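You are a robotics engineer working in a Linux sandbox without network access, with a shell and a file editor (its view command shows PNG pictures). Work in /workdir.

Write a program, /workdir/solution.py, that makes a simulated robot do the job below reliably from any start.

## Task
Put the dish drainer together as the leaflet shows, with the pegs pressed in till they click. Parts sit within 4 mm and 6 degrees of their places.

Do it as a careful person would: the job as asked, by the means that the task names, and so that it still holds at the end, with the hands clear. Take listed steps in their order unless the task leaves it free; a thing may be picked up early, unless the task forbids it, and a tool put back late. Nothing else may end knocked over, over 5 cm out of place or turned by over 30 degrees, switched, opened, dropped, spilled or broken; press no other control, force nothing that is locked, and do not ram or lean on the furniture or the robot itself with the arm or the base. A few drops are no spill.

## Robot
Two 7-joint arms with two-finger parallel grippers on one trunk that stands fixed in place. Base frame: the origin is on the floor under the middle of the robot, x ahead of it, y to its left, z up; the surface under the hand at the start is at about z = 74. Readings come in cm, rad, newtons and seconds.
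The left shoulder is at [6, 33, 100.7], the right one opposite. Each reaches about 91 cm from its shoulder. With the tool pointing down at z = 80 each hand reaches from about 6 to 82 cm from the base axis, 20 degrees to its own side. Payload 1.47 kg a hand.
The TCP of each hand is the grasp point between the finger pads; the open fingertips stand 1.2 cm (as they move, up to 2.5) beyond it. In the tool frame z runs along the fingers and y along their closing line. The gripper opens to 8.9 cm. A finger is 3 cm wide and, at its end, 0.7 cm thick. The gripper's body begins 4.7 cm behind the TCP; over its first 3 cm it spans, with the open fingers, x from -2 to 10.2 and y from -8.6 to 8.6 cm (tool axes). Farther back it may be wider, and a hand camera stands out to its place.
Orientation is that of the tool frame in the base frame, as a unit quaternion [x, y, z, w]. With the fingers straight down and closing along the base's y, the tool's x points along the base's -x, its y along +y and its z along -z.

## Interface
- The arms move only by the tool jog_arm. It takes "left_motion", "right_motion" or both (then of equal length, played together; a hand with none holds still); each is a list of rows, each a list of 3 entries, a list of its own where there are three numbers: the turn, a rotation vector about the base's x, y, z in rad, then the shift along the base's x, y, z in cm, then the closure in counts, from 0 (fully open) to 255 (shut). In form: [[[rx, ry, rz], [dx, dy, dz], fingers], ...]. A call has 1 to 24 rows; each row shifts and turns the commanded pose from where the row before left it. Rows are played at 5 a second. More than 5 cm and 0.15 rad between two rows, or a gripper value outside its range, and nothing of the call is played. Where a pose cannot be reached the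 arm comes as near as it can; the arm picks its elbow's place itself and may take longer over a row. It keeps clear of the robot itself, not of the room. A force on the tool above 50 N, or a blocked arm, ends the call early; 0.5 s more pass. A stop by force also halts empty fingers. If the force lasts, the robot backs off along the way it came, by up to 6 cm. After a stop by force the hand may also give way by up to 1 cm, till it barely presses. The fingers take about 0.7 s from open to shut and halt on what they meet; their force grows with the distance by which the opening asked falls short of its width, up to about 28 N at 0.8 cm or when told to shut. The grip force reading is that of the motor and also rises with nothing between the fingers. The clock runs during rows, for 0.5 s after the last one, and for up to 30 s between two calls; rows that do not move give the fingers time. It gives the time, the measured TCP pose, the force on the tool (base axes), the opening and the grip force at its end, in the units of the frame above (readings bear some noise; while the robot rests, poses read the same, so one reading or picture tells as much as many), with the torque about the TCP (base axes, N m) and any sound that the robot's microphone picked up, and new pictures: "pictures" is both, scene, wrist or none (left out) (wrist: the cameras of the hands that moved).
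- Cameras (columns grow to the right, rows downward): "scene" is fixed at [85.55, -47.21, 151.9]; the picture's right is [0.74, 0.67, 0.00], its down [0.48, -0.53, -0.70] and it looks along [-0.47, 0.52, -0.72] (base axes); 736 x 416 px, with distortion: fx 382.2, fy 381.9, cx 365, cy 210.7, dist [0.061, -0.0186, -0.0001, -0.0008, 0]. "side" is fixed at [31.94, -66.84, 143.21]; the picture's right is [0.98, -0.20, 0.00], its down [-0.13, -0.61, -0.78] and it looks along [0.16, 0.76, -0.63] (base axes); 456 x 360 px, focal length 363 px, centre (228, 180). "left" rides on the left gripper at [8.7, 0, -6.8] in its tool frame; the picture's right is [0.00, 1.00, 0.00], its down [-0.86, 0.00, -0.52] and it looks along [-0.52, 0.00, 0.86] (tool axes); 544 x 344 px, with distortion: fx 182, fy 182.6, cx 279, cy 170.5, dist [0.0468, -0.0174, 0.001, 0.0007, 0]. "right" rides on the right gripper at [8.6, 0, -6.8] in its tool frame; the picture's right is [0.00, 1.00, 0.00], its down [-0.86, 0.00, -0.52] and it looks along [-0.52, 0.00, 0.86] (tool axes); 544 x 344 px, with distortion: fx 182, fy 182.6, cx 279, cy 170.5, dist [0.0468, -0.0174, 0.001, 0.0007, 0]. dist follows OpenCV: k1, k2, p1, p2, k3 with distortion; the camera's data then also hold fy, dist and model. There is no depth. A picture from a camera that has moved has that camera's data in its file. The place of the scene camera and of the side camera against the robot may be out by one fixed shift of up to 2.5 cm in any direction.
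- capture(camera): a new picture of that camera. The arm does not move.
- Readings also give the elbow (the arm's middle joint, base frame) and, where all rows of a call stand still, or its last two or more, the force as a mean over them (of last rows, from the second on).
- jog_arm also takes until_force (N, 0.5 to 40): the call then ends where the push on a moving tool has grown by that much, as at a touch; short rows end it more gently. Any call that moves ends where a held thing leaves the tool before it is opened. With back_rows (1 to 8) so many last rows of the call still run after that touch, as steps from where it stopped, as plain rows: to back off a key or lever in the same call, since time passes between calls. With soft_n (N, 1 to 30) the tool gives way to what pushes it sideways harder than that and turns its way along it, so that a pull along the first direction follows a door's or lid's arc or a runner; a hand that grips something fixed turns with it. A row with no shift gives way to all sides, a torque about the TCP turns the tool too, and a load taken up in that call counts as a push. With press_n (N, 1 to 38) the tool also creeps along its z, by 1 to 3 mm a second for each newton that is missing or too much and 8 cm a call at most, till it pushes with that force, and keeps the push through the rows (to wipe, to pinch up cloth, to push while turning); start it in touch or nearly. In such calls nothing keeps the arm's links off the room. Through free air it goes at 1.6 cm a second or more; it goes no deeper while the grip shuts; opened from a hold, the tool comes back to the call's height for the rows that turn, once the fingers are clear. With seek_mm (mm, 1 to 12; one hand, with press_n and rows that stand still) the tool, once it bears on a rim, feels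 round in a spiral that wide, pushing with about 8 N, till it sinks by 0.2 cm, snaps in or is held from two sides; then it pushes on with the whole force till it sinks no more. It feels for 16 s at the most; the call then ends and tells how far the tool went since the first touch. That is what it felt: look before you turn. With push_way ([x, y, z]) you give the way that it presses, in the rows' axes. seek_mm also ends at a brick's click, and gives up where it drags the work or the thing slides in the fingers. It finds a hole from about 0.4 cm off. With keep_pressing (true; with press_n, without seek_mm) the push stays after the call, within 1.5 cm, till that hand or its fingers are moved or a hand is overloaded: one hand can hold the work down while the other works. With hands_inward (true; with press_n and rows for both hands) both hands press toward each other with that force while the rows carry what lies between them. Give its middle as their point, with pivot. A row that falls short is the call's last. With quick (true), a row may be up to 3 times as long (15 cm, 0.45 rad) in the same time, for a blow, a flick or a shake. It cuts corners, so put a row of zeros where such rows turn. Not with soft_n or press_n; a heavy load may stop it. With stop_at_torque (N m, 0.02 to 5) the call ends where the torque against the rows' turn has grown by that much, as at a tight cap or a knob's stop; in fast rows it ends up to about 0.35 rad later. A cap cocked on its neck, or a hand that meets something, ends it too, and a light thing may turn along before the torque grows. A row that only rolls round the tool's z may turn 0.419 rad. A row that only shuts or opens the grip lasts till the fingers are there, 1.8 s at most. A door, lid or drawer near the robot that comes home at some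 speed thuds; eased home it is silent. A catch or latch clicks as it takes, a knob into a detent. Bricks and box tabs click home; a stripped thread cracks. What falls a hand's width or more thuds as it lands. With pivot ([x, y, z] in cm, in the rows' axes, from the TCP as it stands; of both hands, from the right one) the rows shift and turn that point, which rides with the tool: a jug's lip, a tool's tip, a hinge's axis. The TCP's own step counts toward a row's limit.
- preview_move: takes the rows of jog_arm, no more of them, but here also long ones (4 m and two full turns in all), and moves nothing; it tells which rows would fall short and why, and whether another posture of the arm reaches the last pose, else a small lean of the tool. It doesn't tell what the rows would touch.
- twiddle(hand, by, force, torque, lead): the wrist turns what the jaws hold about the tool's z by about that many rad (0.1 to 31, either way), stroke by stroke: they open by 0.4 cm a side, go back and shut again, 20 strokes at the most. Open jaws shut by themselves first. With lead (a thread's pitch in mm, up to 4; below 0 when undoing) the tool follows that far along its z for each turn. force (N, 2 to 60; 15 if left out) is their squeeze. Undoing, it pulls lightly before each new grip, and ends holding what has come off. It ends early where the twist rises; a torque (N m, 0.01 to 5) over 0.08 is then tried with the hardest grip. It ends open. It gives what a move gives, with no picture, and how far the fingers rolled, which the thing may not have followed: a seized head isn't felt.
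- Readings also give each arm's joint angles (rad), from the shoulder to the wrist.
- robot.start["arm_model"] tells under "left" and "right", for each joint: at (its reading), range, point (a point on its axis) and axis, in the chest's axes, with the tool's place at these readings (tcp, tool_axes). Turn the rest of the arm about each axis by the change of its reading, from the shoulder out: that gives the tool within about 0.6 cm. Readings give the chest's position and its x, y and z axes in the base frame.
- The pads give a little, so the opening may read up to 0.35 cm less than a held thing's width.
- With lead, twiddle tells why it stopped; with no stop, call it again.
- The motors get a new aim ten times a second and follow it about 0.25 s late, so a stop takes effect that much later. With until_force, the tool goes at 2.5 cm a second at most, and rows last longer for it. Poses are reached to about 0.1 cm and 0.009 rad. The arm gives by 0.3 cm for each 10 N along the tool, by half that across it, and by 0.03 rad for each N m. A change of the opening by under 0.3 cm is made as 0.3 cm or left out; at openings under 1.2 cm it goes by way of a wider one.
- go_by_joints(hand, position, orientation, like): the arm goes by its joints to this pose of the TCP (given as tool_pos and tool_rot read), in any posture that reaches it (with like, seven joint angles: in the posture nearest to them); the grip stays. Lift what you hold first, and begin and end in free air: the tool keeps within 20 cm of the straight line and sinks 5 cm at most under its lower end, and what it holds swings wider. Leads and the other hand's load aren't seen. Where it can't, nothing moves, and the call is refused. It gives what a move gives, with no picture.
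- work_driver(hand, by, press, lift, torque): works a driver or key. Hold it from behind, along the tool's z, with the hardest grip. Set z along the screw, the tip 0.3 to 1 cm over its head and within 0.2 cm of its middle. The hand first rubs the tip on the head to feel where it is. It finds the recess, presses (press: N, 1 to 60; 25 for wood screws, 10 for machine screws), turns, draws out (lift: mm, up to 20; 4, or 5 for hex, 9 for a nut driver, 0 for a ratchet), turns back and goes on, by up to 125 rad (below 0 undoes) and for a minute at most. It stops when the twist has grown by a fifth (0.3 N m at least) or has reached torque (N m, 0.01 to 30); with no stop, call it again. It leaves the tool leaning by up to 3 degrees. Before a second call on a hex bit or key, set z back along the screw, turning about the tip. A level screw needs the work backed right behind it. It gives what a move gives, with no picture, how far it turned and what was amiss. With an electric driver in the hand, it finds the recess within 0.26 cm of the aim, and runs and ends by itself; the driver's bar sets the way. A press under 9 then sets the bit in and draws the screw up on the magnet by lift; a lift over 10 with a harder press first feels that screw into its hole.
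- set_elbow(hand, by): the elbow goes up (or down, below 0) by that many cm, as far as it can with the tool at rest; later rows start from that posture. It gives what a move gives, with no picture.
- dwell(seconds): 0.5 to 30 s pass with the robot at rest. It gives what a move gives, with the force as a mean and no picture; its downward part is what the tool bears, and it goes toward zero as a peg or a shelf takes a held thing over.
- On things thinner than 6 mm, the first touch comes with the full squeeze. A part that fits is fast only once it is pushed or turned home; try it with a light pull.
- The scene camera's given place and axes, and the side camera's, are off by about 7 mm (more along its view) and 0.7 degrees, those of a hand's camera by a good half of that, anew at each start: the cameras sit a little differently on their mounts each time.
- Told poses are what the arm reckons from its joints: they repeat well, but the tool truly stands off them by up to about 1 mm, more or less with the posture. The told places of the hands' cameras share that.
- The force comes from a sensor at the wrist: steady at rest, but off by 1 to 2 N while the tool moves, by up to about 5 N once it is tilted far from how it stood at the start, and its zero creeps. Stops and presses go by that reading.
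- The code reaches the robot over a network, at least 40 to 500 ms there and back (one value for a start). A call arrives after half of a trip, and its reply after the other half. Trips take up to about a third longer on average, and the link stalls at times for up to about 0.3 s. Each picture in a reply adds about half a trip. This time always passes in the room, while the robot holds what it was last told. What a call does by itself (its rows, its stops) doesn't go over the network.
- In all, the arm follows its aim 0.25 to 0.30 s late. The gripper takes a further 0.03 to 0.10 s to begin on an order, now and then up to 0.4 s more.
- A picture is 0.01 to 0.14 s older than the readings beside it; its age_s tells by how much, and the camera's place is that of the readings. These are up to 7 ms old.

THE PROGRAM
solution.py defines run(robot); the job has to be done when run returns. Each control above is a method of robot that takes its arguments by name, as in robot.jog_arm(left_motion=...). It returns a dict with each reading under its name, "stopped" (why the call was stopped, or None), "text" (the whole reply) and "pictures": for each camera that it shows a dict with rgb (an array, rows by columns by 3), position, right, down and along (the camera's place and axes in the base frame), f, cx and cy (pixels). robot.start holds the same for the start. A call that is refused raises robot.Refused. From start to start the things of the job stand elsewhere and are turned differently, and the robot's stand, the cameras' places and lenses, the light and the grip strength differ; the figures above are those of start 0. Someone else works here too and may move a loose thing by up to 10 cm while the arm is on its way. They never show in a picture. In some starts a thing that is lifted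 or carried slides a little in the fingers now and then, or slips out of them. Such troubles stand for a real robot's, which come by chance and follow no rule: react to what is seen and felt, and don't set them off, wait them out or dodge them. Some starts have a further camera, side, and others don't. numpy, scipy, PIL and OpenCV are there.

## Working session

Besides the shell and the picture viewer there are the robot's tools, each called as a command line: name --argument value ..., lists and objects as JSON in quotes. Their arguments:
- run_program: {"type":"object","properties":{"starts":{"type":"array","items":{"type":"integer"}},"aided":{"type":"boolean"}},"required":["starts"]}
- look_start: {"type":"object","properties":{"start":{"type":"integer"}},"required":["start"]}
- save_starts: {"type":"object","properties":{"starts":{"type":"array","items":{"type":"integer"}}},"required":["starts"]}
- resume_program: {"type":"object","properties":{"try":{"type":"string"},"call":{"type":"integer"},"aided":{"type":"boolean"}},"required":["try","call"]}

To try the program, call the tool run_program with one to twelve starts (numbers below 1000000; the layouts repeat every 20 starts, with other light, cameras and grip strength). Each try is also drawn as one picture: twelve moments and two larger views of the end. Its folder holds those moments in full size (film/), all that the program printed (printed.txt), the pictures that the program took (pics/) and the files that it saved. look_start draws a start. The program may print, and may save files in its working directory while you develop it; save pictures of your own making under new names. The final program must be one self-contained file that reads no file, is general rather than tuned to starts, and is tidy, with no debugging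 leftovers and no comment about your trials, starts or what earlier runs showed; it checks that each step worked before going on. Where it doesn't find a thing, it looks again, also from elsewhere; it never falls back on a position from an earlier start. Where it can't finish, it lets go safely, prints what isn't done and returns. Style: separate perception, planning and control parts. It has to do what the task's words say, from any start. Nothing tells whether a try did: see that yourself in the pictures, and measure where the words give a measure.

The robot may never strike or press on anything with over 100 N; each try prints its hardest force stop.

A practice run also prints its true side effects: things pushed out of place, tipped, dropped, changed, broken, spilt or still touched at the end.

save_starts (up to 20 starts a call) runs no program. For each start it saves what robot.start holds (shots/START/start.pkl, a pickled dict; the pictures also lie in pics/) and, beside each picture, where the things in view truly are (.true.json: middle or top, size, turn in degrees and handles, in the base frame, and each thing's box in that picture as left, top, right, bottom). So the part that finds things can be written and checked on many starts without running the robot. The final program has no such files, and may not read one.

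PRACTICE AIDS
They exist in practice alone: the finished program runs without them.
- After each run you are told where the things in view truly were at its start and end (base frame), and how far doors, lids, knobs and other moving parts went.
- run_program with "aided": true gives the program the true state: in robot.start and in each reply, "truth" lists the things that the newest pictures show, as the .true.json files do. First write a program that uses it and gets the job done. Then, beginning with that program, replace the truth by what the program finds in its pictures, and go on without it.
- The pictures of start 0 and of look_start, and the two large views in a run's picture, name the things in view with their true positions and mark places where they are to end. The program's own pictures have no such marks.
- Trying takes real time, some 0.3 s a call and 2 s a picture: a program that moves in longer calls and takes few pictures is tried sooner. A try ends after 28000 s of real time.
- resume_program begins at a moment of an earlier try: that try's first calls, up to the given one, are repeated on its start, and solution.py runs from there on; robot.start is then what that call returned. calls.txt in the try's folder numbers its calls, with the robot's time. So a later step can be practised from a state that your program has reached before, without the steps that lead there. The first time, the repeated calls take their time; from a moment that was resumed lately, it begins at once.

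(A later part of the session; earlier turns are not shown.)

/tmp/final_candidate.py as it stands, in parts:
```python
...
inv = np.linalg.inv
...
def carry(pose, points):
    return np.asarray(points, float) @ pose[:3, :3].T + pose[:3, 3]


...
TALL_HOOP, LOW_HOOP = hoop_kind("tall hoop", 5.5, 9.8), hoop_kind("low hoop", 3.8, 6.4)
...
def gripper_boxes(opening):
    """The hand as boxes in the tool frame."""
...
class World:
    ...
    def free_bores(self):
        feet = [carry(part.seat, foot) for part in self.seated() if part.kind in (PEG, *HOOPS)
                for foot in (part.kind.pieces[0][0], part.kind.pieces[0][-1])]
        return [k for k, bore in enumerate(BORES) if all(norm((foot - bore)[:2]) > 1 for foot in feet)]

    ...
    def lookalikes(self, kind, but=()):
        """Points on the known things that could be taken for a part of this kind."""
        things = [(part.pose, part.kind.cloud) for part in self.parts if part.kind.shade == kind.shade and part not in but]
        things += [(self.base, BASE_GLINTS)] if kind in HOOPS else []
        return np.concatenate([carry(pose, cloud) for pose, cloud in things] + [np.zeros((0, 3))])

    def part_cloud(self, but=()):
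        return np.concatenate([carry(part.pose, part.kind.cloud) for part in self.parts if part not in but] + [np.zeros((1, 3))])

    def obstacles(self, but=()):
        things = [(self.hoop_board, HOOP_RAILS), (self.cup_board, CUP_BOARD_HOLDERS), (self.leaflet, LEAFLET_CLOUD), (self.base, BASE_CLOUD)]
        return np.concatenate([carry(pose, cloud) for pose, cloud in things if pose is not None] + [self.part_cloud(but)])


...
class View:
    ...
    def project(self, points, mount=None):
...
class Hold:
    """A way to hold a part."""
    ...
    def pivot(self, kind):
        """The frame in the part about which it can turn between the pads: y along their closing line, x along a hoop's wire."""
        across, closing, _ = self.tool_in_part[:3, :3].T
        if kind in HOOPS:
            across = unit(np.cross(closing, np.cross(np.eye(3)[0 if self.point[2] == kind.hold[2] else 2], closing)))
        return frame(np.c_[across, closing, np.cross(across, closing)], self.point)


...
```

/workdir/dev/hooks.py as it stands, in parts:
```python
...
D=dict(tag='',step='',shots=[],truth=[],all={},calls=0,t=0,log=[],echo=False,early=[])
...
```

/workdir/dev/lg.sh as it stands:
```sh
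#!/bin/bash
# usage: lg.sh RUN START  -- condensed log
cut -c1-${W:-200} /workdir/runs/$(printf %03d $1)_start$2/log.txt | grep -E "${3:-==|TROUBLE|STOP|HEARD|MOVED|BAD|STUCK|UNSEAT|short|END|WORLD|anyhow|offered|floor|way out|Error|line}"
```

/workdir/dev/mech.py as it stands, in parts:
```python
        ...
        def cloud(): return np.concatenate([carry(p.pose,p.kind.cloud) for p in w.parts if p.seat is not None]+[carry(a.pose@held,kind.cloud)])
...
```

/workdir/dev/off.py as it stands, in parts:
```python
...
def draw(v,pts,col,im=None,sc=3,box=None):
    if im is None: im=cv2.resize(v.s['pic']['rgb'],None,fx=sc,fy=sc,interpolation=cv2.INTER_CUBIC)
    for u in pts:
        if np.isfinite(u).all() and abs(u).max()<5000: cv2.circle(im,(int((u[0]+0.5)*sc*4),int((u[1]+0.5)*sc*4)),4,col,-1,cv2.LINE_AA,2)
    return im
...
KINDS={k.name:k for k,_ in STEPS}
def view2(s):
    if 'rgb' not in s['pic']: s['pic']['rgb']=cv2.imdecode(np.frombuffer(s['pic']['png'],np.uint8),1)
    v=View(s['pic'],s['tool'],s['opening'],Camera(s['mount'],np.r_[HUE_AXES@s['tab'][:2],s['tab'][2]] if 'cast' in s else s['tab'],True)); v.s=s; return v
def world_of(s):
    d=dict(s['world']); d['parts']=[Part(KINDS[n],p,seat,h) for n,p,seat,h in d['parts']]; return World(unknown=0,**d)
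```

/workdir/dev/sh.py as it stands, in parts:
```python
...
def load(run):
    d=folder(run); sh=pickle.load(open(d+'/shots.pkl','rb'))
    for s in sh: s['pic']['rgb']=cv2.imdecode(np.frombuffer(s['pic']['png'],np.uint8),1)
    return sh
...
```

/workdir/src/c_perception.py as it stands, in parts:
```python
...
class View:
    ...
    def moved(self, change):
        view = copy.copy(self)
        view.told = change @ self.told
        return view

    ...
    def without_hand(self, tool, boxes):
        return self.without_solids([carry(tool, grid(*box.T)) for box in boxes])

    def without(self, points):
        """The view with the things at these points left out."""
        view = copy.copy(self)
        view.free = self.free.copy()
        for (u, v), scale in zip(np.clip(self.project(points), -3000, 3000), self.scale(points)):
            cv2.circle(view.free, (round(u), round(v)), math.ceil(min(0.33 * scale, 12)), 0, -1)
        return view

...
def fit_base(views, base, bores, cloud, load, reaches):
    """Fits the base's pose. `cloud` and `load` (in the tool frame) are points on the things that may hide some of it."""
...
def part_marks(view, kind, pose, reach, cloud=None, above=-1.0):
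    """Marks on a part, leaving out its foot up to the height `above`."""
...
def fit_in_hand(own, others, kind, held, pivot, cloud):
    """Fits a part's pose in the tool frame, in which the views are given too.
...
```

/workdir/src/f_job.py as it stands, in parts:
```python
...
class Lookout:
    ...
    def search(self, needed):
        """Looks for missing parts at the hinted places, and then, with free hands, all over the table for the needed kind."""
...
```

```bash
cd /workdir; W=190 dev/lg.sh 35 201 '==|TROUBLE|grip|floor|anyhow|STOP|way out|short| in |stands|held' | sed -n '/== 1tal/,$p' | head -60
```

```text
== 1tal_ left cost 0.0 lean 20 w 0.6 at [0.  0.  9.5] fitting True aside False t 215.4 call 144
 grip 0.57 26.7 [-0.5  0.1  0.2]
 held lift 0.57 prior T- 27/33 -> T-
 held hover 0.57 prior T- 34/37 -> T-
 held near 0.57 prior T- | 18/25 [ 0.03 -0.01 -0.01] [ 0.2 -0.4] | 27/45 [ 0.02 -0.03 -0.  ] [ 0.1 -0.3] | 38/46 [-0.79  0.12 -0.09] [1.  2.6] -> T-
 in [0 0] [-0.02 -0.05  0.09] call 172
 stands tall hoop out 12 35 [ 0.11 -0.07 -0.04] T-
 stands tall hoop again 31 129 [-0.   -0.25 -0.11] T-
TROUBLE 1tal_again the tall hoop isn't in its seat call 192
 anyhow cup [(9, 218), (7, 237), (10, 241), (13, 233), (8, 248), (14, 207), (10, 135), (13, 229), (18, 175), (8, 173), (14, 228), (40, 173), (16, 181), (43, 172), (89, 130)] T-
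 anyhow cup [(411, 480), (412, 480), (182, 480), (408, 480), (151, 480), (413, 480)] T-
 anyhow tall hoop [(247, 277), (187, 300), (248, 277), (179, 285), (247, 277), (245, 276)] T-
 anyhow tall hoop [(259, 290), (259, 290), (183, 297), (259, 290), (259, 288), (163, 298)] T-
== 1tal_ left cost 1.2 lean 0 w 0.6 at [5.5 0.  0.6] fitting False aside False t 380.7 call 256
 grip 0.6 26.8 [-0.6 -0.4  0.1]
 held lift 0.6 prior T- 31/33 -> T-
== hand over to right cost 0.0 fitting True w 0.6 at [0.  0.  9.5] leans 74 74 call 279
 grip 0.57 26.9 [-1.1 -1.2  1.3]
 held taken 0.57 prior T- | 27/29 [-0.01 -0.02  0.  ] [ 0.1 -0.4] | 49/55 [-0.04  0.    0.  ] [ 0.3 -0.2] | 51/53 [-0.13  0.02  0.28] [1.8 0.7] -> T-
 held hover 0.57 prior T- 26/26 -> T-
  STOP 312 hover stopped in row 4 (right hand): the held thing left the tool; the commanded pose is now the measured one 1.79 0.0 [23.99, 51.99, 108.03] [51.88, 6.27, 97.62]
TROUBLE 1tal_hover the tall hoop slipped out of the fingers call 312
 anyhow tall hoop [(276, 298), (277, 299), (277, 298), (176, 282), (177, 282), (205, 314)] T-
 anyhow tall hoop [(216, 276), (129, 256), (218, 276), (149, 296), (217, 277), (151, 297)] T-
TROUBLE 1tal_Rclose the tall hoop can't be brought to its place call 349
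 anyhow cup [(7, 198), (11, 196), (7, 185), (9, 217), (20, 222), (3, 217), (26, 173), (48, 170), (127, 155), (44, 170), (38, 167), (38, 156), (25, 146), (33, 171), (126, 155)] T-
 anyhow cup [(415, 471), (414, 471), (180, 475), (195, 474), (193, 477), (416, 471)] T-
 anyhow tall hoop [(269, 300), (274, 300), (166, 287), (271, 301), (272, 300), (198, 315)] T-
 anyhow tall hoop [(220, 275), (212, 275), (137, 256), (147, 299), (137, 255), (147, 297)] T-
TROUBLE 1tal_RRclose the tall hoop can't be brought to its place call 470
 anyhow cup [(11, 192), (13, 195), (21, 202), (10, 181), (18, 198), (15, 192), (40, 152), (29, 173), (57, 166), (23, 160), (32, 166), (118, 152), (33, 175), (44, 166), (120, 152)] T-
 anyhow cup [(403, 469), (403, 469), (186, 473), (173, 472), (399, 469), (169, 475)] T-
 anyhow tall hoop [(271, 299), (274, 300), (275, 301), (168, 285), (196, 318), (164, 284)] T-
 anyhow tall hoop [(217, 272), (221, 274), (132, 255), (134, 253), (159, 297), (218, 274)] T-
TROUBLE 1tal_RRRclose the tall hoop can't be brought to its place call 594
 anyhow cup [(8, 190), (13, 212), (16, 184), (23, 220), (9, 226), (2, 200), (40, 153), (36, 169), (129, 153), (36, 161), (26, 173), (128, 153), (26, 149), (44, 169), (129, 153)] T-
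 anyhow cup [(406, 473), (405, 473), (190, 476), (172, 475), (161, 475), (405, 473)] T-
 anyhow tall hoop [(275, 304), (280, 301), (279, 303), (167, 287), (202, 318), (277, 304)] T-
 anyhow tall hoop [(219, 274), (223, 273), (120, 257), (156, 293), (126, 255), (222, 274)] T-
TROUBLE 1tal_RRRRclose the tall hoop can't be brought to its place call 717
 anyhow cup [(8, 185), (5, 176), (22, 223), (18, 179), (10, 189), (8, 224), (43, 154), (37, 172), (131, 156), (37, 150), (44, 169), (130, 156), (20, 168), (25, 187), (16, 200)] T-
 anyhow cup [(414, 471), (414, 471), (411, 471), (181, 476), (172, 473), (177, 474)] T-
 anyhow tall hoop [(279, 300), (280, 301), (169, 282), (192, 316), (279, 300), (280, 302)] T-
 anyhow tall hoop [(219, 276), (216, 277), (221, 277), (148, 296), (149, 296), (128, 256)] T-
TROUBLE 1tal_RRRRRclose the tall hoop can't be brought to its place call 846
 anyhow cup [(15, 182), (12, 220), (8, 195), (16, 196), (9, 178), (17, 198), (27, 167), (44, 165), (124, 151), (29, 207), (48, 188), (125, 154), (35, 146), (33, 166), (125, 151)] T-
 anyhow cup [(405, 467), (406, 467), (166, 472), (406, 467), (185, 472), (405, 467)] T-
 anyhow tall hoop [(270, 300), (269, 300), (162, 284), (204, 318), (165, 285), (266, 301)] T-
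 anyhow tall hoop [(214, 272), (130, 256), (211, 272), (131, 258), (147, 296), (212, 272)] T-
TROUBLE 1tal_RRRRRRclose the tall hoop can't be brought to its place call 965
 anyhow cup [(7, 182), (20, 234), (18, 193), (21, 244), (8, 189), (23, 185), (29, 176), (43, 165), (123, 154), (44, 161), (43, 178), (20, 160), (32, 146), (43, 168), (129, 155)] T-
 anyhow cup [(400, 471), (399, 471), (398, 471), (180, 474), (403, 471), (197, 478)] T-
 anyhow tall hoop [(270, 300), (269, 300), (192, 311), (272, 301), (176, 290), (175, 287)] T-
 anyhow tall hoop [(216, 273), (216, 273), (152, 297), (132, 253), (217, 274), (128, 282)] T-
TROUBLE 1tal_RRRRRRRclose the tall hoop can't be brought to its place call 1082
 anyhow cup [(7, 196), (8, 198), (24, 190), (5, 194), (29, 211), (13, 212), (28, 168), (45, 168), (133, 159), (41, 163), (39, 176), (38, 159), (92, 158), (49, 166), (19, 184)] T-
 anyhow cup [(410, 470), (407, 470), (180, 473), (184, 475), (408, 470), (407, 470)] T-
 anyhow tall hoop [(275, 300), (279, 300), (166, 287), (279, 300), (167, 286), (195, 313)] T-
 anyhow tall hoop [(216, 277), (217, 277), (147, 296), (134, 255), (218, 275), (151, 296)] T-
TROUBLE 1tal_RRRRRRRRclose the tall hoop can't be brought to its place call 1209
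```

```bash
cd /workdir; W=250 dev/lg.sh 35 201 '.' | sed -n '1,/TROUBLE/p' | cut -c1-250; grep -n "def fit_in_hand" -A32 src/c_perception.py
```

```text
rect base [(1.52, array([61.,  2.]), -15)]
rect wood [(1.55, array([65., 34.]), 0), (1.17, array([ 61., -33.]), 0)]
leaflet 1.566 [83.  9.] -3.0
orient [(39, 192), (8, 188)]
calib 96 0.187 [-0.    0.01  0.    0.39  0.02 -0.67  0.    0.01  0.01  0.   -0.22 -0.13] [0.   0.   0.   0.03 0.04 0.02] 0.023
board 406 518 [ 61.6  -34.79  73.75] -1.779
 holder ['peg'] [0.94 0.83 0.81 0.84 0.77]
 holder ['peg'] [0.94 0.83 0.86 0.82 0.8 ]
 holder ['peg'] [0.97 0.78 0.74 0.84 0.79]
 holder ['peg'] [ 0.  -0.1 -0.1 -0.1 -0.1]
 holder ['peg'] [ 0.  -0.1 -0.1 -0.1 -0.1]
 holder ['peg'] [ 0.  -0.1 -0.1 -0.1 -0.1]
 holder ['peg'] [0.94 0.83 0.81 0.84 0.77]
 holder ['peg'] [0.94 0.83 0.86 0.82 0.8 ]
 holder ['peg'] [0.97 0.78 0.74 0.84 0.79]
 holder ['divider'] [0.97 0.76 0.33 0.7  0.21 0.17 0.56 0.1  0.22 0.35 0.27 0.19 0.2  0.1  0.15]
 free cup 1.21 [ 45.6  -23.79] [(299, 313, 17)]
 free cup 1.02 [ 42.6  -22.79] [(299, 313, 17), (300, 313, 17)]
 free cup 0.63 [ 45.6  -20.79] [(300, 313, 17), (63, 284, 20)]
 free cup 0.57 [ 43.1  -25.79] [(63, 284, 20), (114, 305, 28)]
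 free spout 1.58 [ 60.6  -44.29] [(211, 358, 11), (286, 337, 6)]
 free spout 1.18 [ 37.6  -20.79] [(51, 267, 35), (35, 259, 6)]
orient [(26, 190), (3, 194)]
calib 93 0.13 [ 0.01  0.   -0.01  0.03  0.93  0.25 -0.   -0.    0.01  0.12  0.16  1.21] [0.   0.   0.   0.03 0.04 0.03] 0.029
board 468 513 [64.32 34.61 73.96] -0.213
 holder ['tall hoop', 'low hoop'] [ 0.77 -0.07 -0.07  0.2   0.   -0.07]
 holder ['tall hoop', 'low hoop'] [ 0.76 -0.09 -0.09  0.14 -0.1  -0.09]
 holder ['tall hoop', 'low hoop'] [ 0.   -0.08  0.06  0.8   0.06  0.12]
 holder ['tall hoop', 'low hoop'] [ 0.76 -0.03 -0.09  0.17 -0.01 -0.07]
 holder ['tall hoop', 'low hoop'] [ 0.09 -0.02 -0.02  0.84 -0.06 -0.09]
 holder ['tall hoop', 'low hoop'] [ 0.8  -0.09  0.06  0.06 -0.05  0.08]
WORLD t 128.0 11 base 
   peg [ 72.86 -27.14  75.1 ] T-
   peg [ 72.66 -33.63  75.1 ] T-
   peg [ 72.46 -40.13  75.1 ] T-
   divider [ 51.46 -39.98  74.9 ] T-
   spout [ 60.51 -44.31  74.83] T-
   tall hoop [56.69 27.14 74.9 ] T-
   tall hoop [56.72 34.64 74.9 ] T-
   low hoop [56.75 42.14 74.9 ] T-
   tall hoop [71.89 27.08 74.9 ] T-
   low hoop [71.92 34.58 74.9 ] T-
   tall hoop [71.95 42.08 74.9 ] T-
== 0spo_ right cost 2.9 lean 20 w 3.4 at [0.81 0.   1.3 ] fitting True aside False t 128.0 call 84
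 part see 304 352 [0.03 0.16 0.06] T-
   latest 104 125
 part pre 380 442 [0.01 0.01 0.  ] T-
   latest 75 91
 part at 459 553 [0.02 0.01 0.01] T-
   latest 76 110
 grip 3.41 27.7 [-0.4  0.1  0.5]
 held lift 3.41 prior T- 82/86 -> T-
 base hover 77 78 [ 0.02  0.1  -0.05] 0.34 [0.   0.02 0.02 0.03] 
 held hover 3.41 prior T- 75/89 -> T-
 watcher (array([73.32,  7.63, 98.51]), 37)
 base near 104 115 [-0.01 -0.01 -0.04] -0.18 [0.   0.02 0.01 0.03] 
  side base 72 90 [-0.03 -0.06 -0.01] 
 held near 3.41 prior T- | 85/89 [ 0.06 -0.02 -0.01] [0.  0.6] | 108/116 [ 0.07 -0.03 -0.01] [0.  0.6] | 103/114 [ 0.09 -0.03 -0.03] [0.  0.6] -> T-
 in [0 0] [0.01 0.09 2.21] call 129
  side base 71 91 [-0.01 -0.01 -0.02] 
 held near 3.41 prior T- | 84/88 [-0.02  0.01 -0.03] [ 0. -0.] | 104/113 [-0.03  0.01 -0.03] [0. 0.] | 105/114 [-0.03  0.01 -0.02] [0. 0.] -> T-
 in [0.15 0.  ] [0.18 0.04 0.16] call 140
  side base 76 91 [-0.01 -0.01 -0.03] 
 stands spout out 93 148 [-0.    0.09 -0.1 ] T-
== 1tal_ left cost 0.0 lean 20 w 0.6 at [0.  0.  9.5] fitting True aside False t 215.4 call 144
 part pre 27 29 [-0.05 -0.04  0.01] T-
   latest 29 31
 part at 55 57 [-0.   -0.02  0.01] T-
   latest 29 30
 grip 0.57 26.7 [-0.5  0.1  0.2]
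 held lift 0.57 prior T- 27/33 -> T-
 base hover 102 102 [ 0.03 -0.14  0.11] -0.07 [0.   0.01 0.01 0.03] 
 held hover 0.57 prior T- 34/37 -> T-
 watcher (array([38.02, -9.12, 97.65]), 58)
 base near 167 167 [0.   0.01 0.12] -0.0 [0.   0.01 0.01 0.02] 
  side base 111 134 [-0.06  0.13  0.02] 
 held near 0.57 prior T- | 18/25 [ 0.03 -0.01 -0.01] [ 0.2 -0.4] | 27/45 [ 0.02 -0.03 -0.  ] [ 0.1 -0.3] | 38/46 [-0.79  0.12 -0.09] [1.  2.6] -> T-
 in [0 0] [-0.02 -0.05  0.09] call 172
  side base 111 137 [ 0.  0. -0.] 
 stands tall hoop out 12 35 [ 0.11 -0.07 -0.04] T-
 stands tall hoop again 31 129 [-0.   -0.25 -0.11] T-
TROUBLE 1tal_again the tall hoop isn't in its seat call 192
426:def fit_in_hand(own, others, kind, held, pivot, cloud):
427-    """Fits a part's pose in the tool frame, in which the views are given too.
428-
429-    The hand's own view tells small errors best. A slide between the pads shows only from the side, in the other views.
430-    """
431-    rolls = kind in HOOPS
432-    spread = np.array((0.012 if rolls else 0.003, 0.012, 0.003, 0.06, 0.05, 0.05))
433-    expected = fit_part([own], kind, held, pivot, spread, (0.25, 0.2), cloud)
434-    if not others and expected.share > 0.5:
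435-        return expected
436-    wide = spread * (10 if rolls else 1, 10, 1, 10, 1, 10)
437-
438-    def fits_from(changes):
439-        return [fit_part([own, *others], kind, held @ pivot @ change @ inv(pivot), pivot, wide, reaches, cloud)
440-                for change in changes for reaches in ((1.3, 0.8, 0.5, 0.3, 0.2), (0.4, 0.3, 0.2))]
441-
442-    fits = fits_from([shift(x, 0, z) for x, z in ((0, 0), (1, 0), (-1, 0), (0, 1), (0, -1))])
443-    if max(fit.share for fit in fits) < 0.7:
444-        fits += fits_from([turn("y", pitch) for pitch in (12, -12, 24, -24)] + [turn("x", roll) for roll in range(-70, 71, 10) if rolls])
445-    best = max(fits, key=lambda fit: fit.matched * fit.share)
446-    unmoved = fit_part([own, *others], kind, expected.pose, pivot, spread / 3, (0.2,), cloud)
447-    dbg_fits(held, kind, expected, unmoved, best)  #DBG
448-    clearly_better = best.share > max(0.55, unmoved.share + 0.13) and best.matched > unmoved.matched + 4
449-    return best if clearly_better and offset_between(kind, best.pose, expected.pose) > 0.2 else expected
450-
451-
452-# ----------------------------------------------------------------------------- searching the table
453-
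454-class Survey:
455-    """What some views show over an area of the table, as level maps, in which to search for shapes."""
456-
457-    def __init__(self, views, table, low, high, step, margin):
458-        self.views, self.table, self.step, self.margin = views, table, step, math.ceil(margin / step)
```

```bash
cd /workdir/dev; cat sh.py; cat > v1.py <<'E'
from off import *
r,pat=sys.argv[1:3]; import re
sh=[s for s in load(r) if re.search(pat,s['tag'])][int(sys.argv[3]):int(sys.argv[4])]
ims=[]
for s in sh:
    v=view2(s); im=cv2.resize(s['pic']['rgb'],None,fx=1.5,fy=1.5,interpolation=cv2.INTER_CUBIC)
    if s['held'] is not None and len(sys.argv)>5: draw(v,v.project(carry(s['tool']@s['held'],KINDS[s['kind']].cloud[::4])),(255,0,0),im,1.5)
    cv2.putText(im,f"{s['tag']} {s['hand']} {s['call']}",(5,20),0,.6,(255,255,0),2); ims.append(im)
while len(ims)%2: ims.append(ims[0]*0)
cv2.imwrite('/tmp/v.png',np.vstack([np.hstack(ims[i:i+2]) for i in range(0,len(ims),2)])[...,::-1])
E
OMP_NUM_THREADS=1 python3 v1.py 35.201 '^1tal_(lift|hover|near|out)' 0 6 1
```

```text
import pickle,cv2,numpy as np,sys,re,glob
sys.path.insert(0,'/workdir/dev')
from mont import montage
def folder(run):
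    a=str(run).split('.'); return glob.glob(f'/workdir/runs/{int(a[0]):03d}_start'+(a[1] if len(a)>1 else '*'))[0]
def load(run):
    d=folder(run); sh=pickle.load(open(d+'/shots.pkl','rb'))
    for s in sh: s['pic']['rgb']=cv2.imdecode(np.frombuffer(s['pic']['png'],np.uint8),1)
    return sh
if __name__=='__main__':
    sel=[s for s in load(sys.argv[1]) if re.fullmatch(sys.argv[2],s['tag'])]
    n=int(sys.argv[3]); sc=float(sys.argv[4]); crop=list(map(int,sys.argv[5].split(','))) if len(sys.argv)>5 else [0,0,9999,9999]
    montage([cv2.resize(s['pic']['rgb'][crop[1]:crop[3],crop[0]:crop[2]],None,fx=sc,fy=sc,interpolation=cv2.INTER_CUBIC) for s in sel],n,'/tmp/a.png',[s['tag'] for s in sel])
```

View /tmp/v.png

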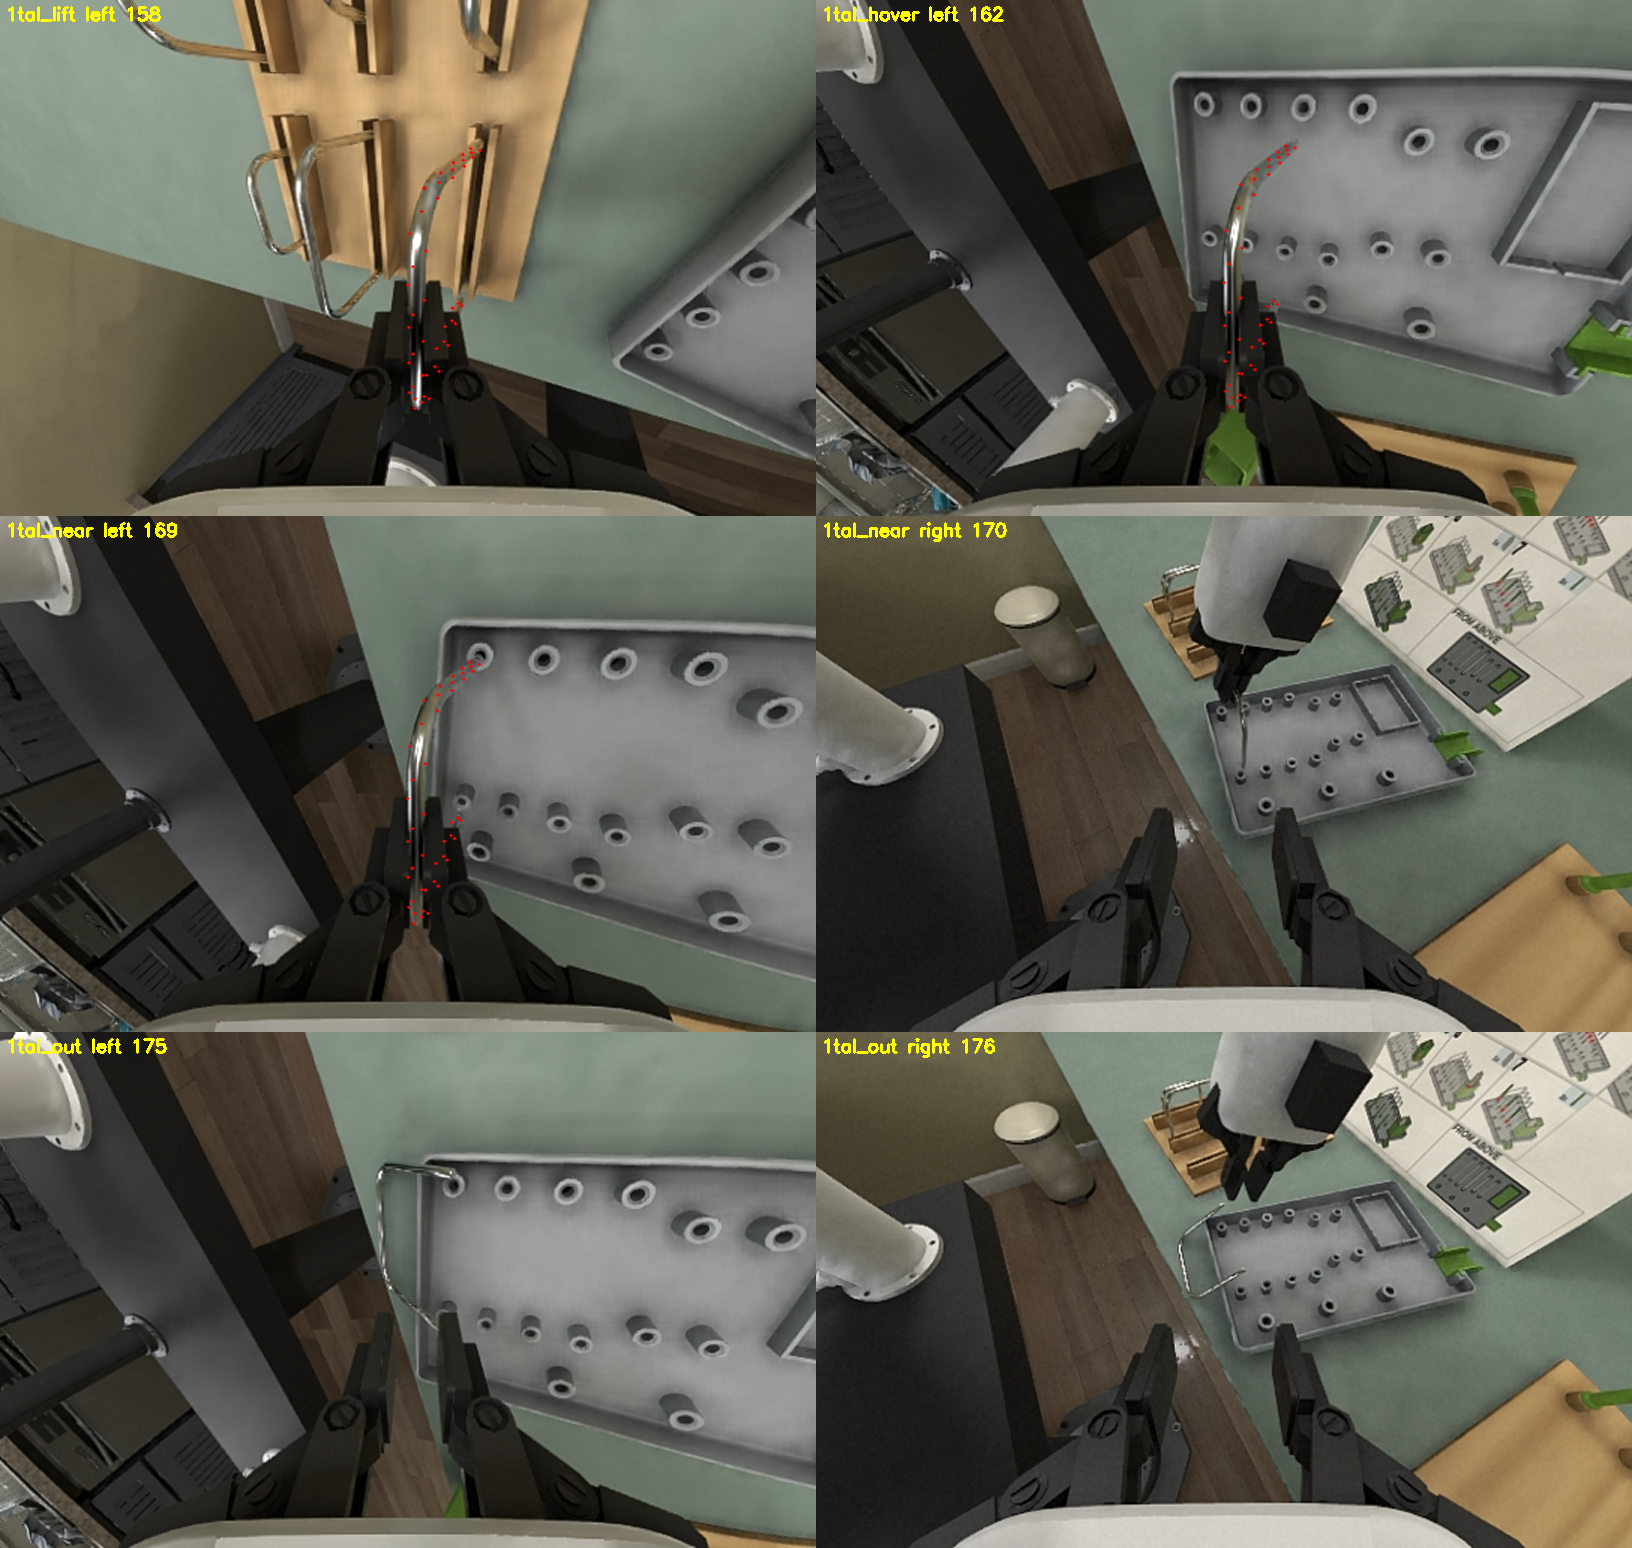

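```bash
cd /workdir/dev; cat > v2.py <<'E'
from off import *
sh=load('35.201'); S={s['call']:s for s in sh}
a,b=S[169],S[170]; w=world_of(b); own=view2(a); oth=view2(b).without_hand(a['tool'],gripper_boxes(a['opening'])); oth.tool=a['tool']
k=TALL_HOOP; held=a['held']
fit=fit_base([oth],w.base,w.free_bores(),w.part_cloud(),carry(held,k.cloud),(1,.5,.25)); oth=oth.moved(w.base@inv(fit.pose))
it=inv(a['tool']); hold=Hold(inv(held),np.array(k.hold,float),.6,0,True)
O=[oth.without(w.lookalikes(k)).moved(it)]; o=own.moved(it)
f=fit_in_hand(o,O,k,held,hold.pivot(k),carry(it,w.obstacles())); print(D['fits'])
ims=[]
for v,s in ((o,a),(O[0],b)):
    row=[]
    for pose in (None,held,f.pose):
        c=v.project(carry(held,k.middle)[None])[0]; sc=6 if s is b else 3
        im=cv2.resize(s['pic']['rgb'],None,fx=sc,fy=sc,interpolation=cv2.INTER_CUBIC)
        if pose is not None:
            m=part_marks(v,k,pose,.2,carry(it,w.obstacles()),-1)
            draw(v,v.project(carry(pose,k.core)),(255,0,0),im,sc); draw(v,m.pixels,(0,255,255),im,sc)
        row.append(cv2.getRectSubPix(im,(520,620),(float(c[0]*sc),float(c[1]*sc))))
    ims.append(np.hstack(row))
cv2.imwrite('/tmp/v.png',np.vstack(ims)[...,::-1])
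E
OMP_NUM_THREADS=1 python3 v2.py; sed -n '/^class View/,/^def fit_in_hand/p' ../src/c_perception.py
```

```text
| 18/25 [ 0.029 -0.009 -0.006] [ 0.2 -0.4] | 27/45 [ 0.02  -0.034 -0.004] [ 0.1 -0.3] | 38/46 [-0.786  0.116 -0.091] [1.  2.6]
class View:
    """A picture from a hand's camera, with the pose that it was taken from."""

    def __init__(self, picture, tool, opening, camera):
        axes = np.c_[picture["right"], picture["down"], picture["along"]]
        self.told = frame(Rotation.from_matrix(axes).as_matrix(), picture["position"])
        self.camera = camera
        self.focal = np.array([picture["f"], picture.get("fy", picture["f"])])
        self.centre = np.array([picture["cx"], picture["cy"]])
        self.distortion = picture.get("dist", (0, 0, 0, 0, 0))
        self.rgb = cv2.GaussianBlur(picture["rgb"].astype(np.float32), (0, 0), 0.6)
        self.light = cv2.GaussianBlur(130 * (picture["rgb"] / np.float32(130)) ** 2.2, (0, 0), 0.6)
        self.grey = np.log(self.rgb.mean(axis=2) + 8)
        red, green, blue = np.moveaxis(np.log(self.rgb + 4), -1, 0)
        self.hue = np.stack([green - red, green - blue], -1) @ HUE_AXES.T
        self.tool = tool
        self.free = np.pad(np.ones(np.array(self.grey.shape) - 4, np.uint8), 2)     # 1 where the picture is of use
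        self.free = self.without_hand(tool, gripper_boxes(opening)[:17]).free
        self.shades = {}

    @property
    def eye(self):
        return (self.told @ self.camera.mount)[:3, 3]

    def moved(self, change):
        view = copy.copy(self)
        view.told = change @ self.told
        return view

    def without_solids(self, solids):
        """The view with some convex things, given by their corners, left out."""
        view, covered = copy.copy(self), np.zeros_like(self.free)
        for corners in solids:
            if carry(inv(self.told), corners)[:, 2].max() > 0:
                cv2.fillConvexPoly(covered, cv2.convexHull(np.clip(self.project(corners), -3000, 3000).astype(np.int32)), 1)
        view.free = self.free * (1 - cv2.dilate(covered, np.ones((5, 5), np.uint8)))
        return view

    def without_hand(self, tool, boxes):
        return self.without_solids([carry(tool, grid(*box.T)) for box in boxes])

    def without(self, points):
        """The view with the things at these points left out."""
        view = copy.copy(self)
        view.free = self.free.copy()
        for (u, v), scale in zip(np.clip(self.project(points), -3000, 3000), self.scale(points)):
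            cv2.circle(view.free, (round(u), round(v)), math.ceil(min(0.33 * scale, 12)), 0, -1)
        return view

    def shade(self, name):
        key = (name, *self.camera.table)
        if key not in self.shades:
            self.shades[key] = self.likeness(name)
        return self.shades[key]

    def likeness(self, name):
        """How much each pixel looks like the named stuff, from 0 to 1."""
        greener, warmer = np.moveaxis(self.hue - self.camera.table[:2], -1, 0)
        smooth, lighter = cv2.GaussianBlur(greener, (0, 0), 1.0), self.grey - self.camera.table[2]
        neutral = ramp(abs(smooth + 0.11), 0.08, 0.05) * ramp(abs(warmer), 0.33, 0.23)
        return {"green": lambda: ramp(1.1 * greener - 0.2 * warmer, 0.09, 0.29) * ramp(0.6 * greener + 0.8 * warmer, 0.12, 0.32),
                "wood": lambda: ramp(warmer, 0.18, 0.3) * ramp(greener, 0.18, 0.06) * ramp(lighter, -0.7, -0.4),
                "table": lambda: ramp(abs(smooth), 0.07, 0.04) * ramp(abs(warmer), 0.33, 0.23) * ramp(lighter, -0.9, -0.6),
                "base": lambda: neutral * ramp(lighter, -0.8, -0.6),
                "paper": lambda: neutral * ramp(lighter, -0.1, 0.25),
                "metal": lambda: ramp(smooth, -0.03, -0.07) * ramp(warmer, 0.26, 0.12),
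                "chrome": lambda: ramp(over_grain(self.whiter(7)), 0, 0.2) ** 0.6 * ramp(warmer, 0.34, 0.2),
                "cream": lambda: ramp(self.whiter(61), 0.2, 0.4) * ramp(warmer, 0.34, 0.2)}[name]().astype(np.float32)

    def whiter(self, width):
        """By how much things narrower than `width` pixels are whiter than what surrounds them."""
        return cv2.morphologyEx(np.log(self.rgb.min(axis=2) + 15), cv2.MORPH_TOPHAT, cv2.getStructuringElement(cv2.MORPH_ELLIPSE, (width, width)))

    def scale(self, points):
        """Pixels to the cm at the points."""
        return self.focal[0] / np.maximum(carry(inv(self.told @ self.camera.mount), points)[:, 2], 1.0)

    def project(self, points, mount=None):
        local = carry(inv(self.told @ (self.camera.mount if mount is None else mount)), points)
        x, y = np.moveaxis(local[..., :2] / np.maximum(local[..., 2:], 0.3), -1, 0)
        k1, k2, p1, p2, k3 = self.distortion
        r = np.minimum(x * x + y * y, 3.6)
        gain = 1 + r * (k1 + r * (k2 + r * k3))
        bent = np.stack([x * gain + 2 * p1 * x * y + p2 * (r + 2 * x * x), y * gain + p1 * (r + 2 * y * y) + 2 * p2 * x * y], -1)
        return bent * self.focal + self.centre

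    @staticmethod
    def sample(image, pixels):
        if image.ndim == 3:
            return np.stack([View.sample(layer, pixels) for layer in np.moveaxis(image, -1, 0)], -1)
        return ndimage.map_coordinates(image, np.moveaxis(pixels, -1, 0)[::-1], order=1, mode="nearest", output=np.float32)

    def shows(self, points, cloud=None, margin=0.5):
        """Which points lie in the picture, hidden neither by the hand nor by a cloud of surface points."""
        seen = self.sample(self.free, self.project(points)) > 0.99
        if cloud is not None and len(cloud) and seen.any():
            rays, others = points[seen] - self.eye, cloud - self.eye
            lengths = norm(rays, axis=1)[:, None]
            along = (rays / lengths) @ others.T
            across = (others ** 2).sum(axis=1) - along ** 2
            seen[seen] = ~((across < margin ** 2) & (along > 0) & (along < lengths - 0.3)).any(axis=1)
        return seen


def peaks(rows):
    """Where each row of values has its maximum, between the samples; nan for a maximum at an end."""
    k = rows.argmax(axis=1)
    inner = np.clip(k, 1, rows.shape[1] - 2)
    before, at, after = (rows[np.arange(len(rows)), inner + d] for d in (-1, 0, 1))
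    return np.where(k == inner, k + 0.5 * (before - after) / np.minimum(before - 2 * at + after, -1e-9), np.nan)


def square_to(vectors):
    return unit(vectors[:, ::-1] * (1, -1))


# ------------------------------------------------------------------------ fitting a model to pictures

@dataclass
class Marks:
    """Points of a model that were looked for in one view. Each is to lie on a line of the picture."""
    view: View
    points: np.ndarray          # in the model's frame
    pixels: np.ndarray          # a pixel on the line; nan where none was found
    normals: np.ndarray         # across the line
    noise: float                # in pixels

    def __post_init__(self):
        found = np.isfinite(self.pixels[:, 0])
        self.sought = len(found)
        self.points, self.pixels, self.normals = self.points[found], self.pixels[found], self.normals[found]

    def errors(self, pose, mount=None):
        return ((self.view.project(carry(pose, self.points), mount) - self.pixels) * self.normals).sum(axis=1)

    def matched(self, pose):
        return int((abs(self.errors(pose)) < 1.2).sum())


@dataclass
class Fit:
    pose: np.ndarray
    sought: int
    matched: int
    doubt: np.ndarray           # standard deviations of the turn and of the shift, in the model's frame

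    @property
    def share(self):
        return self.matched / max(self.sought, 1)


def solve(misfit, state, spread):
    """Robust least squares, with `spread` as the deviations from zero that are to be expected of the state."""
    for _ in range(6):
        errors = misfit(state)
        slopes = np.stack([(misfit(state + 1e-4 * step) - errors) / 1e-4 for step in np.eye(len(state))], axis=1)
        weights = 1 / (1 + (errors / max(1.0, 1.5 * np.median(abs(errors)) if len(errors) else 0)) ** 2)
        normal = slopes.T @ (slopes * weights[:, None]) + np.diag(spread ** -2.0)
        state = state - np.linalg.solve(normal, slopes.T @ (weights * errors) + state / spread ** 2)
    return state, np.sqrt(np.diag(inv(normal)))


def adjust(pose, sight, spread, reaches):
    """Moves a model till it matches the pictures. `sight(pose, reach)` gives the Marks found within `reach` cm."""
    state = np.zeros(6)
    for reach in reaches:
        marks = sight(pose @ nudge(state), reach)
        state, doubt = solve(lambda x: np.concatenate([m.errors(pose @ nudge(x)) / m.noise for m in marks] + [[]]),
                             state, np.array(spread))
    pose = pose @ nudge(state)
    return Fit(pose, sum(m.sought for m in marks), sum(m.matched(pose) for m in marks), doubt)


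# ---------------------------------------------------------------------------------------- the base

def bore_marks(view, base, bores, reach, cloud=None):
    """The dark bores of the sockets, each as two marks."""
    step, places = 0.06, []
    bores = [k for k, seen in zip(bores, view.shows(carry(base, BORES[bores]), cloud, 0.8)) if seen]
    for k in bores:
        inner, slack = round(1.9 * BORE_RADII[k] / step), round(reach / step)
        ticks = np.arange(-inner - slack, inner + slack + 1) * step
        offsets = grid(ticks, ticks, (0,)).reshape(len(ticks), len(ticks), 3)
        patch = view.sample(view.grey, view.project(carry(base, BORES[k] + offsets)))
        radius = norm(offsets, axis=2)[slack:-slack, slack:-slack]
        bright, disc = np.clip((radius - BORE_RADII[k]) / 0.25 + 0.5, 0, 1), radius <= inner * step
        match = cv2.matchTemplate(patch, ((bright - bright[disc].mean()) * disc / disc.sum()).astype(np.float32), cv2.TM_CCORR)
        i, j = np.unravel_index(match.argmax(), match.shape)
        window = patch[i:i + len(disc), j:j + len(disc)][disc]
        clear = match[i, j] > 0.02 and np.corrcoef(window, bright[disc])[0, 1] > 0.7
        places.append(BORES[k] + np.r_[peaks(np.stack([match[:, j], match[i]])) - slack, 0] * (step if clear else np.nan))
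    pixels = view.project(carry(base, np.reshape(places, (-1, 3))))
    return Marks(view, np.repeat(BORES[bores], 2, axis=0), np.repeat(pixels, 2, axis=0), np.tile(np.eye(2), (len(bores), 1)), 0.4)


def level_profiles(view, image, pose, lines, ticks):
    """Profiles of an image across the level lines of a model, and the lines' normals in the picture."""
    points, out = lines[:, 0], lines[:, 1]
    along = np.cross(UP, out)
    samples = points[:, None, None] + ticks[:, None, None] * out[:, None, None] + span(-0.4, 0.4, 0.2)[:, None] * along[:, None, None]
    tangents = view.project(carry(pose, points + 0.1 * along)) - view.project(carry(pose, points))
    return view.sample(image, view.project(carry(pose, samples))).mean(axis=2), square_to(tangents)


def rim_marks(view, base, reach, cloud=None):
    """The light top faces of the rim and of the collar."""
    step, side = 0.04, 8
    lines = BASE_LINES[view.shows(carry(base, BASE_LINES[:, 0]), cloud, 0.7)]
    slack = round(reach / step)
    profiles, normals = level_profiles(view, view.grey, base, lines, np.arange(-slack - side, slack + side + 1) * step)
    rise, fall = profiles[:, side:-side] - profiles[:, :-2 * side], profiles[:, side:-side] - profiles[:, 2 * side:]
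    ridge = np.minimum(rise, fall) + 0.25 * (rise + fall)
    offsets = np.where(np.minimum(rise, fall).max(axis=1) > 0.03, (peaks(ridge) - slack) * step, np.nan)
    return Marks(view, lines[:, 0], view.project(carry(base, lines[:, 0] + offsets[:, None] * lines[:, 1])), normals, 1.5)


def fit_base(views, base, bores, cloud, load, reaches):
    """Fits the base's pose. `cloud` and `load` (in the tool frame) are points on the things that may hide some of it."""
    clouds = [cloud if load is None else np.r_[cloud, carry(view.tool, load)] for view in views]

    def sight(pose, reach):
        return ([bore_marks(view, pose, bores, reach, hiding) for view, hiding in zip(views, clouds)]
                + [rim_marks(view, pose, reach, hiding) for view, hiding in zip(views, clouds)])

    return adjust(base, sight, (0.002, 0.002, 0.05, 1.0, 1.0, 0.08), reaches)


def calibrate(views, base):
    """Learns a camera's mount from views of the empty base. Gives the base's pose, or None."""
    spread = np.array([0.01, 0.01, 0.01, 0.5, 0.5, 1.0, 0.002, 0.002, 0.1, 2.0, 2.0, 0.3])
    state, camera = np.zeros(12), views[0].camera
    camera.mount = np.eye(4)

    def misfit(x):
        return np.concatenate([m.errors(base @ nudge(x[6:]), nudge(x[:6])) / m.noise for m in marks])

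    for reach in (1.0, 0.6, 0.3):
        marks = [bore_marks(view, base @ nudge(state[6:]), range(len(BORES)), reach) for view in views]
        state, doubt = solve(misfit, state, spread)
        camera.mount = nudge(state[:6])
    if (abs(misfit(state)) < 2).sum() < 80:
        return None
    dbg('calib', len(misfit(state)) // 2, np.median(abs(misfit(state))) * 0.4, state, doubt[:6], doubt[11])  #DBG
    camera.calibrated = True
    return base @ nudge(state[6:])


# ------------------------------------------------------------------------------ the boards and parts

STEP = 0.5      # pixels between the samples of a profile


def profiles_across(view, image, pixels, normals, ticks):
    """An image's values along the normals, averaged a little along the line."""
    along = normals[:, ::-1] * (1, -1)
    samples = pixels[:, None, None] + ticks[:, None, None] * normals[:, None, None] + np.array([-1.0, 0, 1])[:, None] * along[:, None, None]
    return view.sample(image, samples).mean(axis=2)


def edge_marks(view, pose, points, normals, reach, shade, noise):
    """Where the picture has an edge near each point, with the named shade (or anything) on its inner side."""
    places = carry(pose, points)
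    pixels, reaches = view.project(places), np.maximum(reach * view.scale(places), 1.5)[:, None]
    side, slack = 4, math.ceil(reaches.max(initial=1) / STEP) + 1
    ticks = np.arange(-slack - side, slack + side + 1) * STEP
    colours, light = (profiles_across(view, image, pixels, normals, ticks) for image in (view.rgb, view.light))
    worth, change = (norm(rows[:, side + 2:2 - side] - rows[:, side - 2:-2 - side], axis=2) for rows in (colours, light))
    worth /= 20 + colours[:, side:-side].mean(axis=2)
    if shade:
        inside = profiles_across(view, view.shade(shade), pixels, normals, ticks)
        worth *= ramp(inside[:, :-2 * side] - inside[:, 2 * side:], 0.1, 0.6)
    worth = np.minimum(worth, 0.3 + 0.1 * worth) * ramp(abs(ticks[side:-side]) / reaches, 3.0, 0) * (abs(ticks[side:-side]) <= reaches)
    near = abs(np.arange(worth.shape[1]) - worth.argmax(axis=1)[:, None]) <= 3
    offsets = np.where(worth.max(axis=1) > 0.04, (peaks(change * near) - slack) * STEP, np.nan)
    return Marks(view, points, pixels + offsets[:, None] * normals, normals, noise)


def fit_board(views, board, cloud=None):
    def sight(pose, reach):
        marks = []
        for view in views:
            points, out = np.moveaxis(BOARD_EDGES[view.shows(carry(pose, BOARD_EDGES[:, 0]), cloud)], 1, 0)
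            facing = ((carry(inv(pose), view.eye) - points) * out).sum(axis=1) > 0
            points = points - facing[:, None] * BOARD_TOP * UP
            pixels = view.project(carry(pose, points))
            normals = square_to(view.project(carry(pose, points + 0.1 * np.cross(UP, out))) - pixels)
            normals *= np.sign(((view.project(carry(pose, points + 0.1 * out)) - pixels) * normals).sum(axis=1))[:, None]
            marks.append(edge_marks(view, pose, points, normals, reach, "wood", 1.0))
        return marks

    return adjust(board, sight, (0.002, 0.002, 0.1, 2.0, 2.0, 0.05), (1.6, 0.8, 0.4))


def outline(view, kind, pose):
    """Points of a solid part that lie on its outline in the picture, and the outline's outward normals."""
    hulls, points, normals = [], [], []
    for piece in kind.pieces:
        pixels = view.project(carry(pose, piece))
        order = cv2.convexHull(pixels.astype(np.float32), returnPoints=False)[:, 0]
        corners, sides = pixels[order], pixels[np.roll(order, -1)] - pixels[order]
        outward = square_to(sides)
        outward *= np.sign(((corners - corners.mean(axis=0)) * outward).sum())
        ends = np.cumsum(norm(sides, axis=1))
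        stations = np.linspace(0, ends[-1], int(np.clip(ends[-1] / 2.5, 8, 80)), endpoint=False)
        k = np.searchsorted(ends, stations)
        back = ((ends[k] - stations) / np.maximum(norm(sides[k], axis=1), 1e-9))[:, None]
        hulls.append((corners, outward))
        points.append(back * piece[order[k]] + (1 - back) * piece[np.roll(order, -1)[k]])
        normals.append(outward[k])
    points, normals = np.concatenate(points), np.concatenate(normals)
    outer = np.ones(len(points), bool)
    for beyond, (corners, outward) in itertools.product((0.7, 2.0), hulls):
        probes = view.project(carry(pose, points)) + beyond * normals
        outer &= (((probes[:, None] - corners) * outward).sum(axis=2) > 0).any(axis=1)
    return points[outer], normals[outer]


def wire_marks(view, kind, pose, reach, cloud, above):
    """A chrome wire shows as a strip, as wide as the wire, in which the picture is restless and has the colour of metal."""
    wire = kind.pieces[0]
    keep = view.shows(carry(pose, wire), cloud, 0.6) & (wire[:, 2] > above)
    tangents = np.gradient(view.project(carry(pose, wire)), axis=0)
    scale = view.scale(carry(pose, wire))
    keep &= norm(tangents, axis=1) > 0.1 * scale
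    points, normals, scale = wire[keep], square_to(tangents[keep]), scale[keep, None]
    pixels, half, reaches = view.project(carry(pose, points)), WIRE_RADIUS * scale, np.maximum(reach * scale, 1.5)
    slack = math.ceil(reaches.max(initial=1) / STEP) + 1
    side = math.ceil((half.max(initial=1) + 4) / STEP)
    ticks = np.arange(-slack - side, slack + side + 1) * STEP
    colours = profiles_across(view, view.rgb, pixels, normals, ticks)
    change = norm(np.gradient(colours, STEP, axis=1), axis=2) / (20 + colours.mean(axis=2))
    beyond = abs(np.arange(-side, side + 1) * STEP) - half
    inside, rim, beside = (weights / weights.sum(axis=1, keepdims=True)
                           for weights in (ramp(beyond, 0.5, -0.5), np.exp(-beyond ** 2 / 1.2), np.exp(-(beyond - 2.8) ** 2 / 1.2)))
    cues = ((change / (change + 0.05), rim - beside), (profiles_across(view, view.shade("metal"), pixels, normals, ticks), 0.15 * (inside - beside)))
    worth = sum(np.einsum("nok,nk->no", np.lib.stride_tricks.sliding_window_view(rows, 2 * side + 1, axis=1), weights) for rows, weights in cues)
    worth *= view.sample(view.free, pixels[:, None] + ticks[side:-side, None] * normals[:, None])
    offsets = abs(ticks[side:-side])
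    best = (worth * ramp(offsets / reaches, 4.0, 0) * (offsets <= reaches)).argmax(axis=1)
    near = abs(np.arange(worth.shape[1]) - best[:, None]) <= 2
    found = np.where(worth[np.arange(len(best)), best] > 0.1, (peaks(np.where(near, worth, 0)) - slack) * STEP, np.nan)
    return Marks(view, points, pixels + found[:, None] * normals, normals, 1.0)


def part_marks(view, kind, pose, reach, cloud=None, above=-1.0):
    """Marks on a part, leaving out its foot up to the height `above`."""
    if kind in HOOPS:
        return wire_marks(view, kind, pose, reach, cloud, max(above, 0.1))
    points, normals = outline(view, kind, pose)
    seen = view.shows(carry(pose, points), cloud, 0.4) & (points[:, 2] > above)
    return edge_marks(view, pose, points[seen], normals[seen], reach, None if kind is DIVIDER else "green", 1.0)


def fit_part(views, kind, pose, pivot, spread, reaches, cloud=None, above=-1.0):
    """Fits a part's pose. `spread` is how far it may turn about, and shift along, the axes of the frame `pivot` in it."""
    def sight(pivot_pose, reach):
        marks = [part_marks(view, kind, pivot_pose @ inv(pivot), reach, cloud, above) for view in views]
        for mark in marks:
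            mark.points = carry(inv(pivot), mark.points)
        return marks

    fit = adjust(pose @ pivot, sight, spread, reaches)
    fit.pose = fit.pose @ inv(pivot)
    if kind is PEG:     # its spin doesn't show, so that stays as it was
        fit.pose = fit.pose @ turn("z", -yaw_of(inv(pose) @ fit.pose))
    return fit


def likelier(expected, *others):
    """The fit near the expected pose, unless another one is clearly better."""
    best = max(others, key=lambda fit: fit.matched * fit.share)
    return best if best.matched * best.share > 1.4 * expected.matched * expected.share + 3 else expected


def fit_upright(views, kind, pose, cloud):
    """Fits a part that stands in its holder or its seat, where it can lean, and slide along a slot."""
    above = {PEG: 1.7, DIVIDER: 3.0}.get(kind, kind.size[2] - 2.6 if kind in HOOPS else 0.2)
    spread = np.array((0.015, 0.015, 0.001, 0.08, 0.08, 0.03) if kind is PEG else (0.015, 0.003, 0.006, 0.08, 0.08, 0.03))
    wide = spread * ((5, 5, 1, 1, 1, 1) if kind is PEG else (5, 1, 1, 8, 1, 1))
    return likelier(fit_part(views, kind, pose, np.eye(4), spread, (0.5, 0.25), cloud, above),
                    fit_part(views, kind, pose, np.eye(4), wide, (1.3, 0.9, 0.5, 0.25), cloud, above))


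def fit_free(views, world, kind, pose, cloud, reaches=(1.2, 0.6, 0.3)):
    """Fits a part that rests freely, in whatever attitude."""
    pivot = shift(*kind.middle)
    fit = fit_part(views, kind, pose, pivot, (0.1, 0.1, 0.2, 0.8, 0.8, 0.5), reaches, cloud)
    floor = world.floor(carry(fit.pose, kind.cloud[kind.cloud[:, 2] == 0] * 0.9))
    if kind in (CUP, SPOUT) and tilt_of(fit.pose) < 4 and abs(fit.pose[2, 3] - floor.max()) < 0.5:
        x, y, _ = carry(fit.pose, kind.middle)
        flat = fit_part(views, kind, upright(x, y, floor.max(), yaw_of(fit.pose)), pivot, (0.001, 0.001, 0.1, 0.5, 0.5, 0.01), (0.3, 0.2), cloud)
        if flat.share > 0.85 * fit.share:
            return flat
    return fit


def offset_between(kind, a, b):
    """The farthest that any point of a part lies apart in two poses."""
    return distances(carry(a, kind.core), carry(b, kind.core)).max() if kind is PEG else norm(carry(a, kind.core) - carry(b, kind.core), axis=1).max()


def fit_in_hand(own, others, kind, held, pivot, cloud):
```

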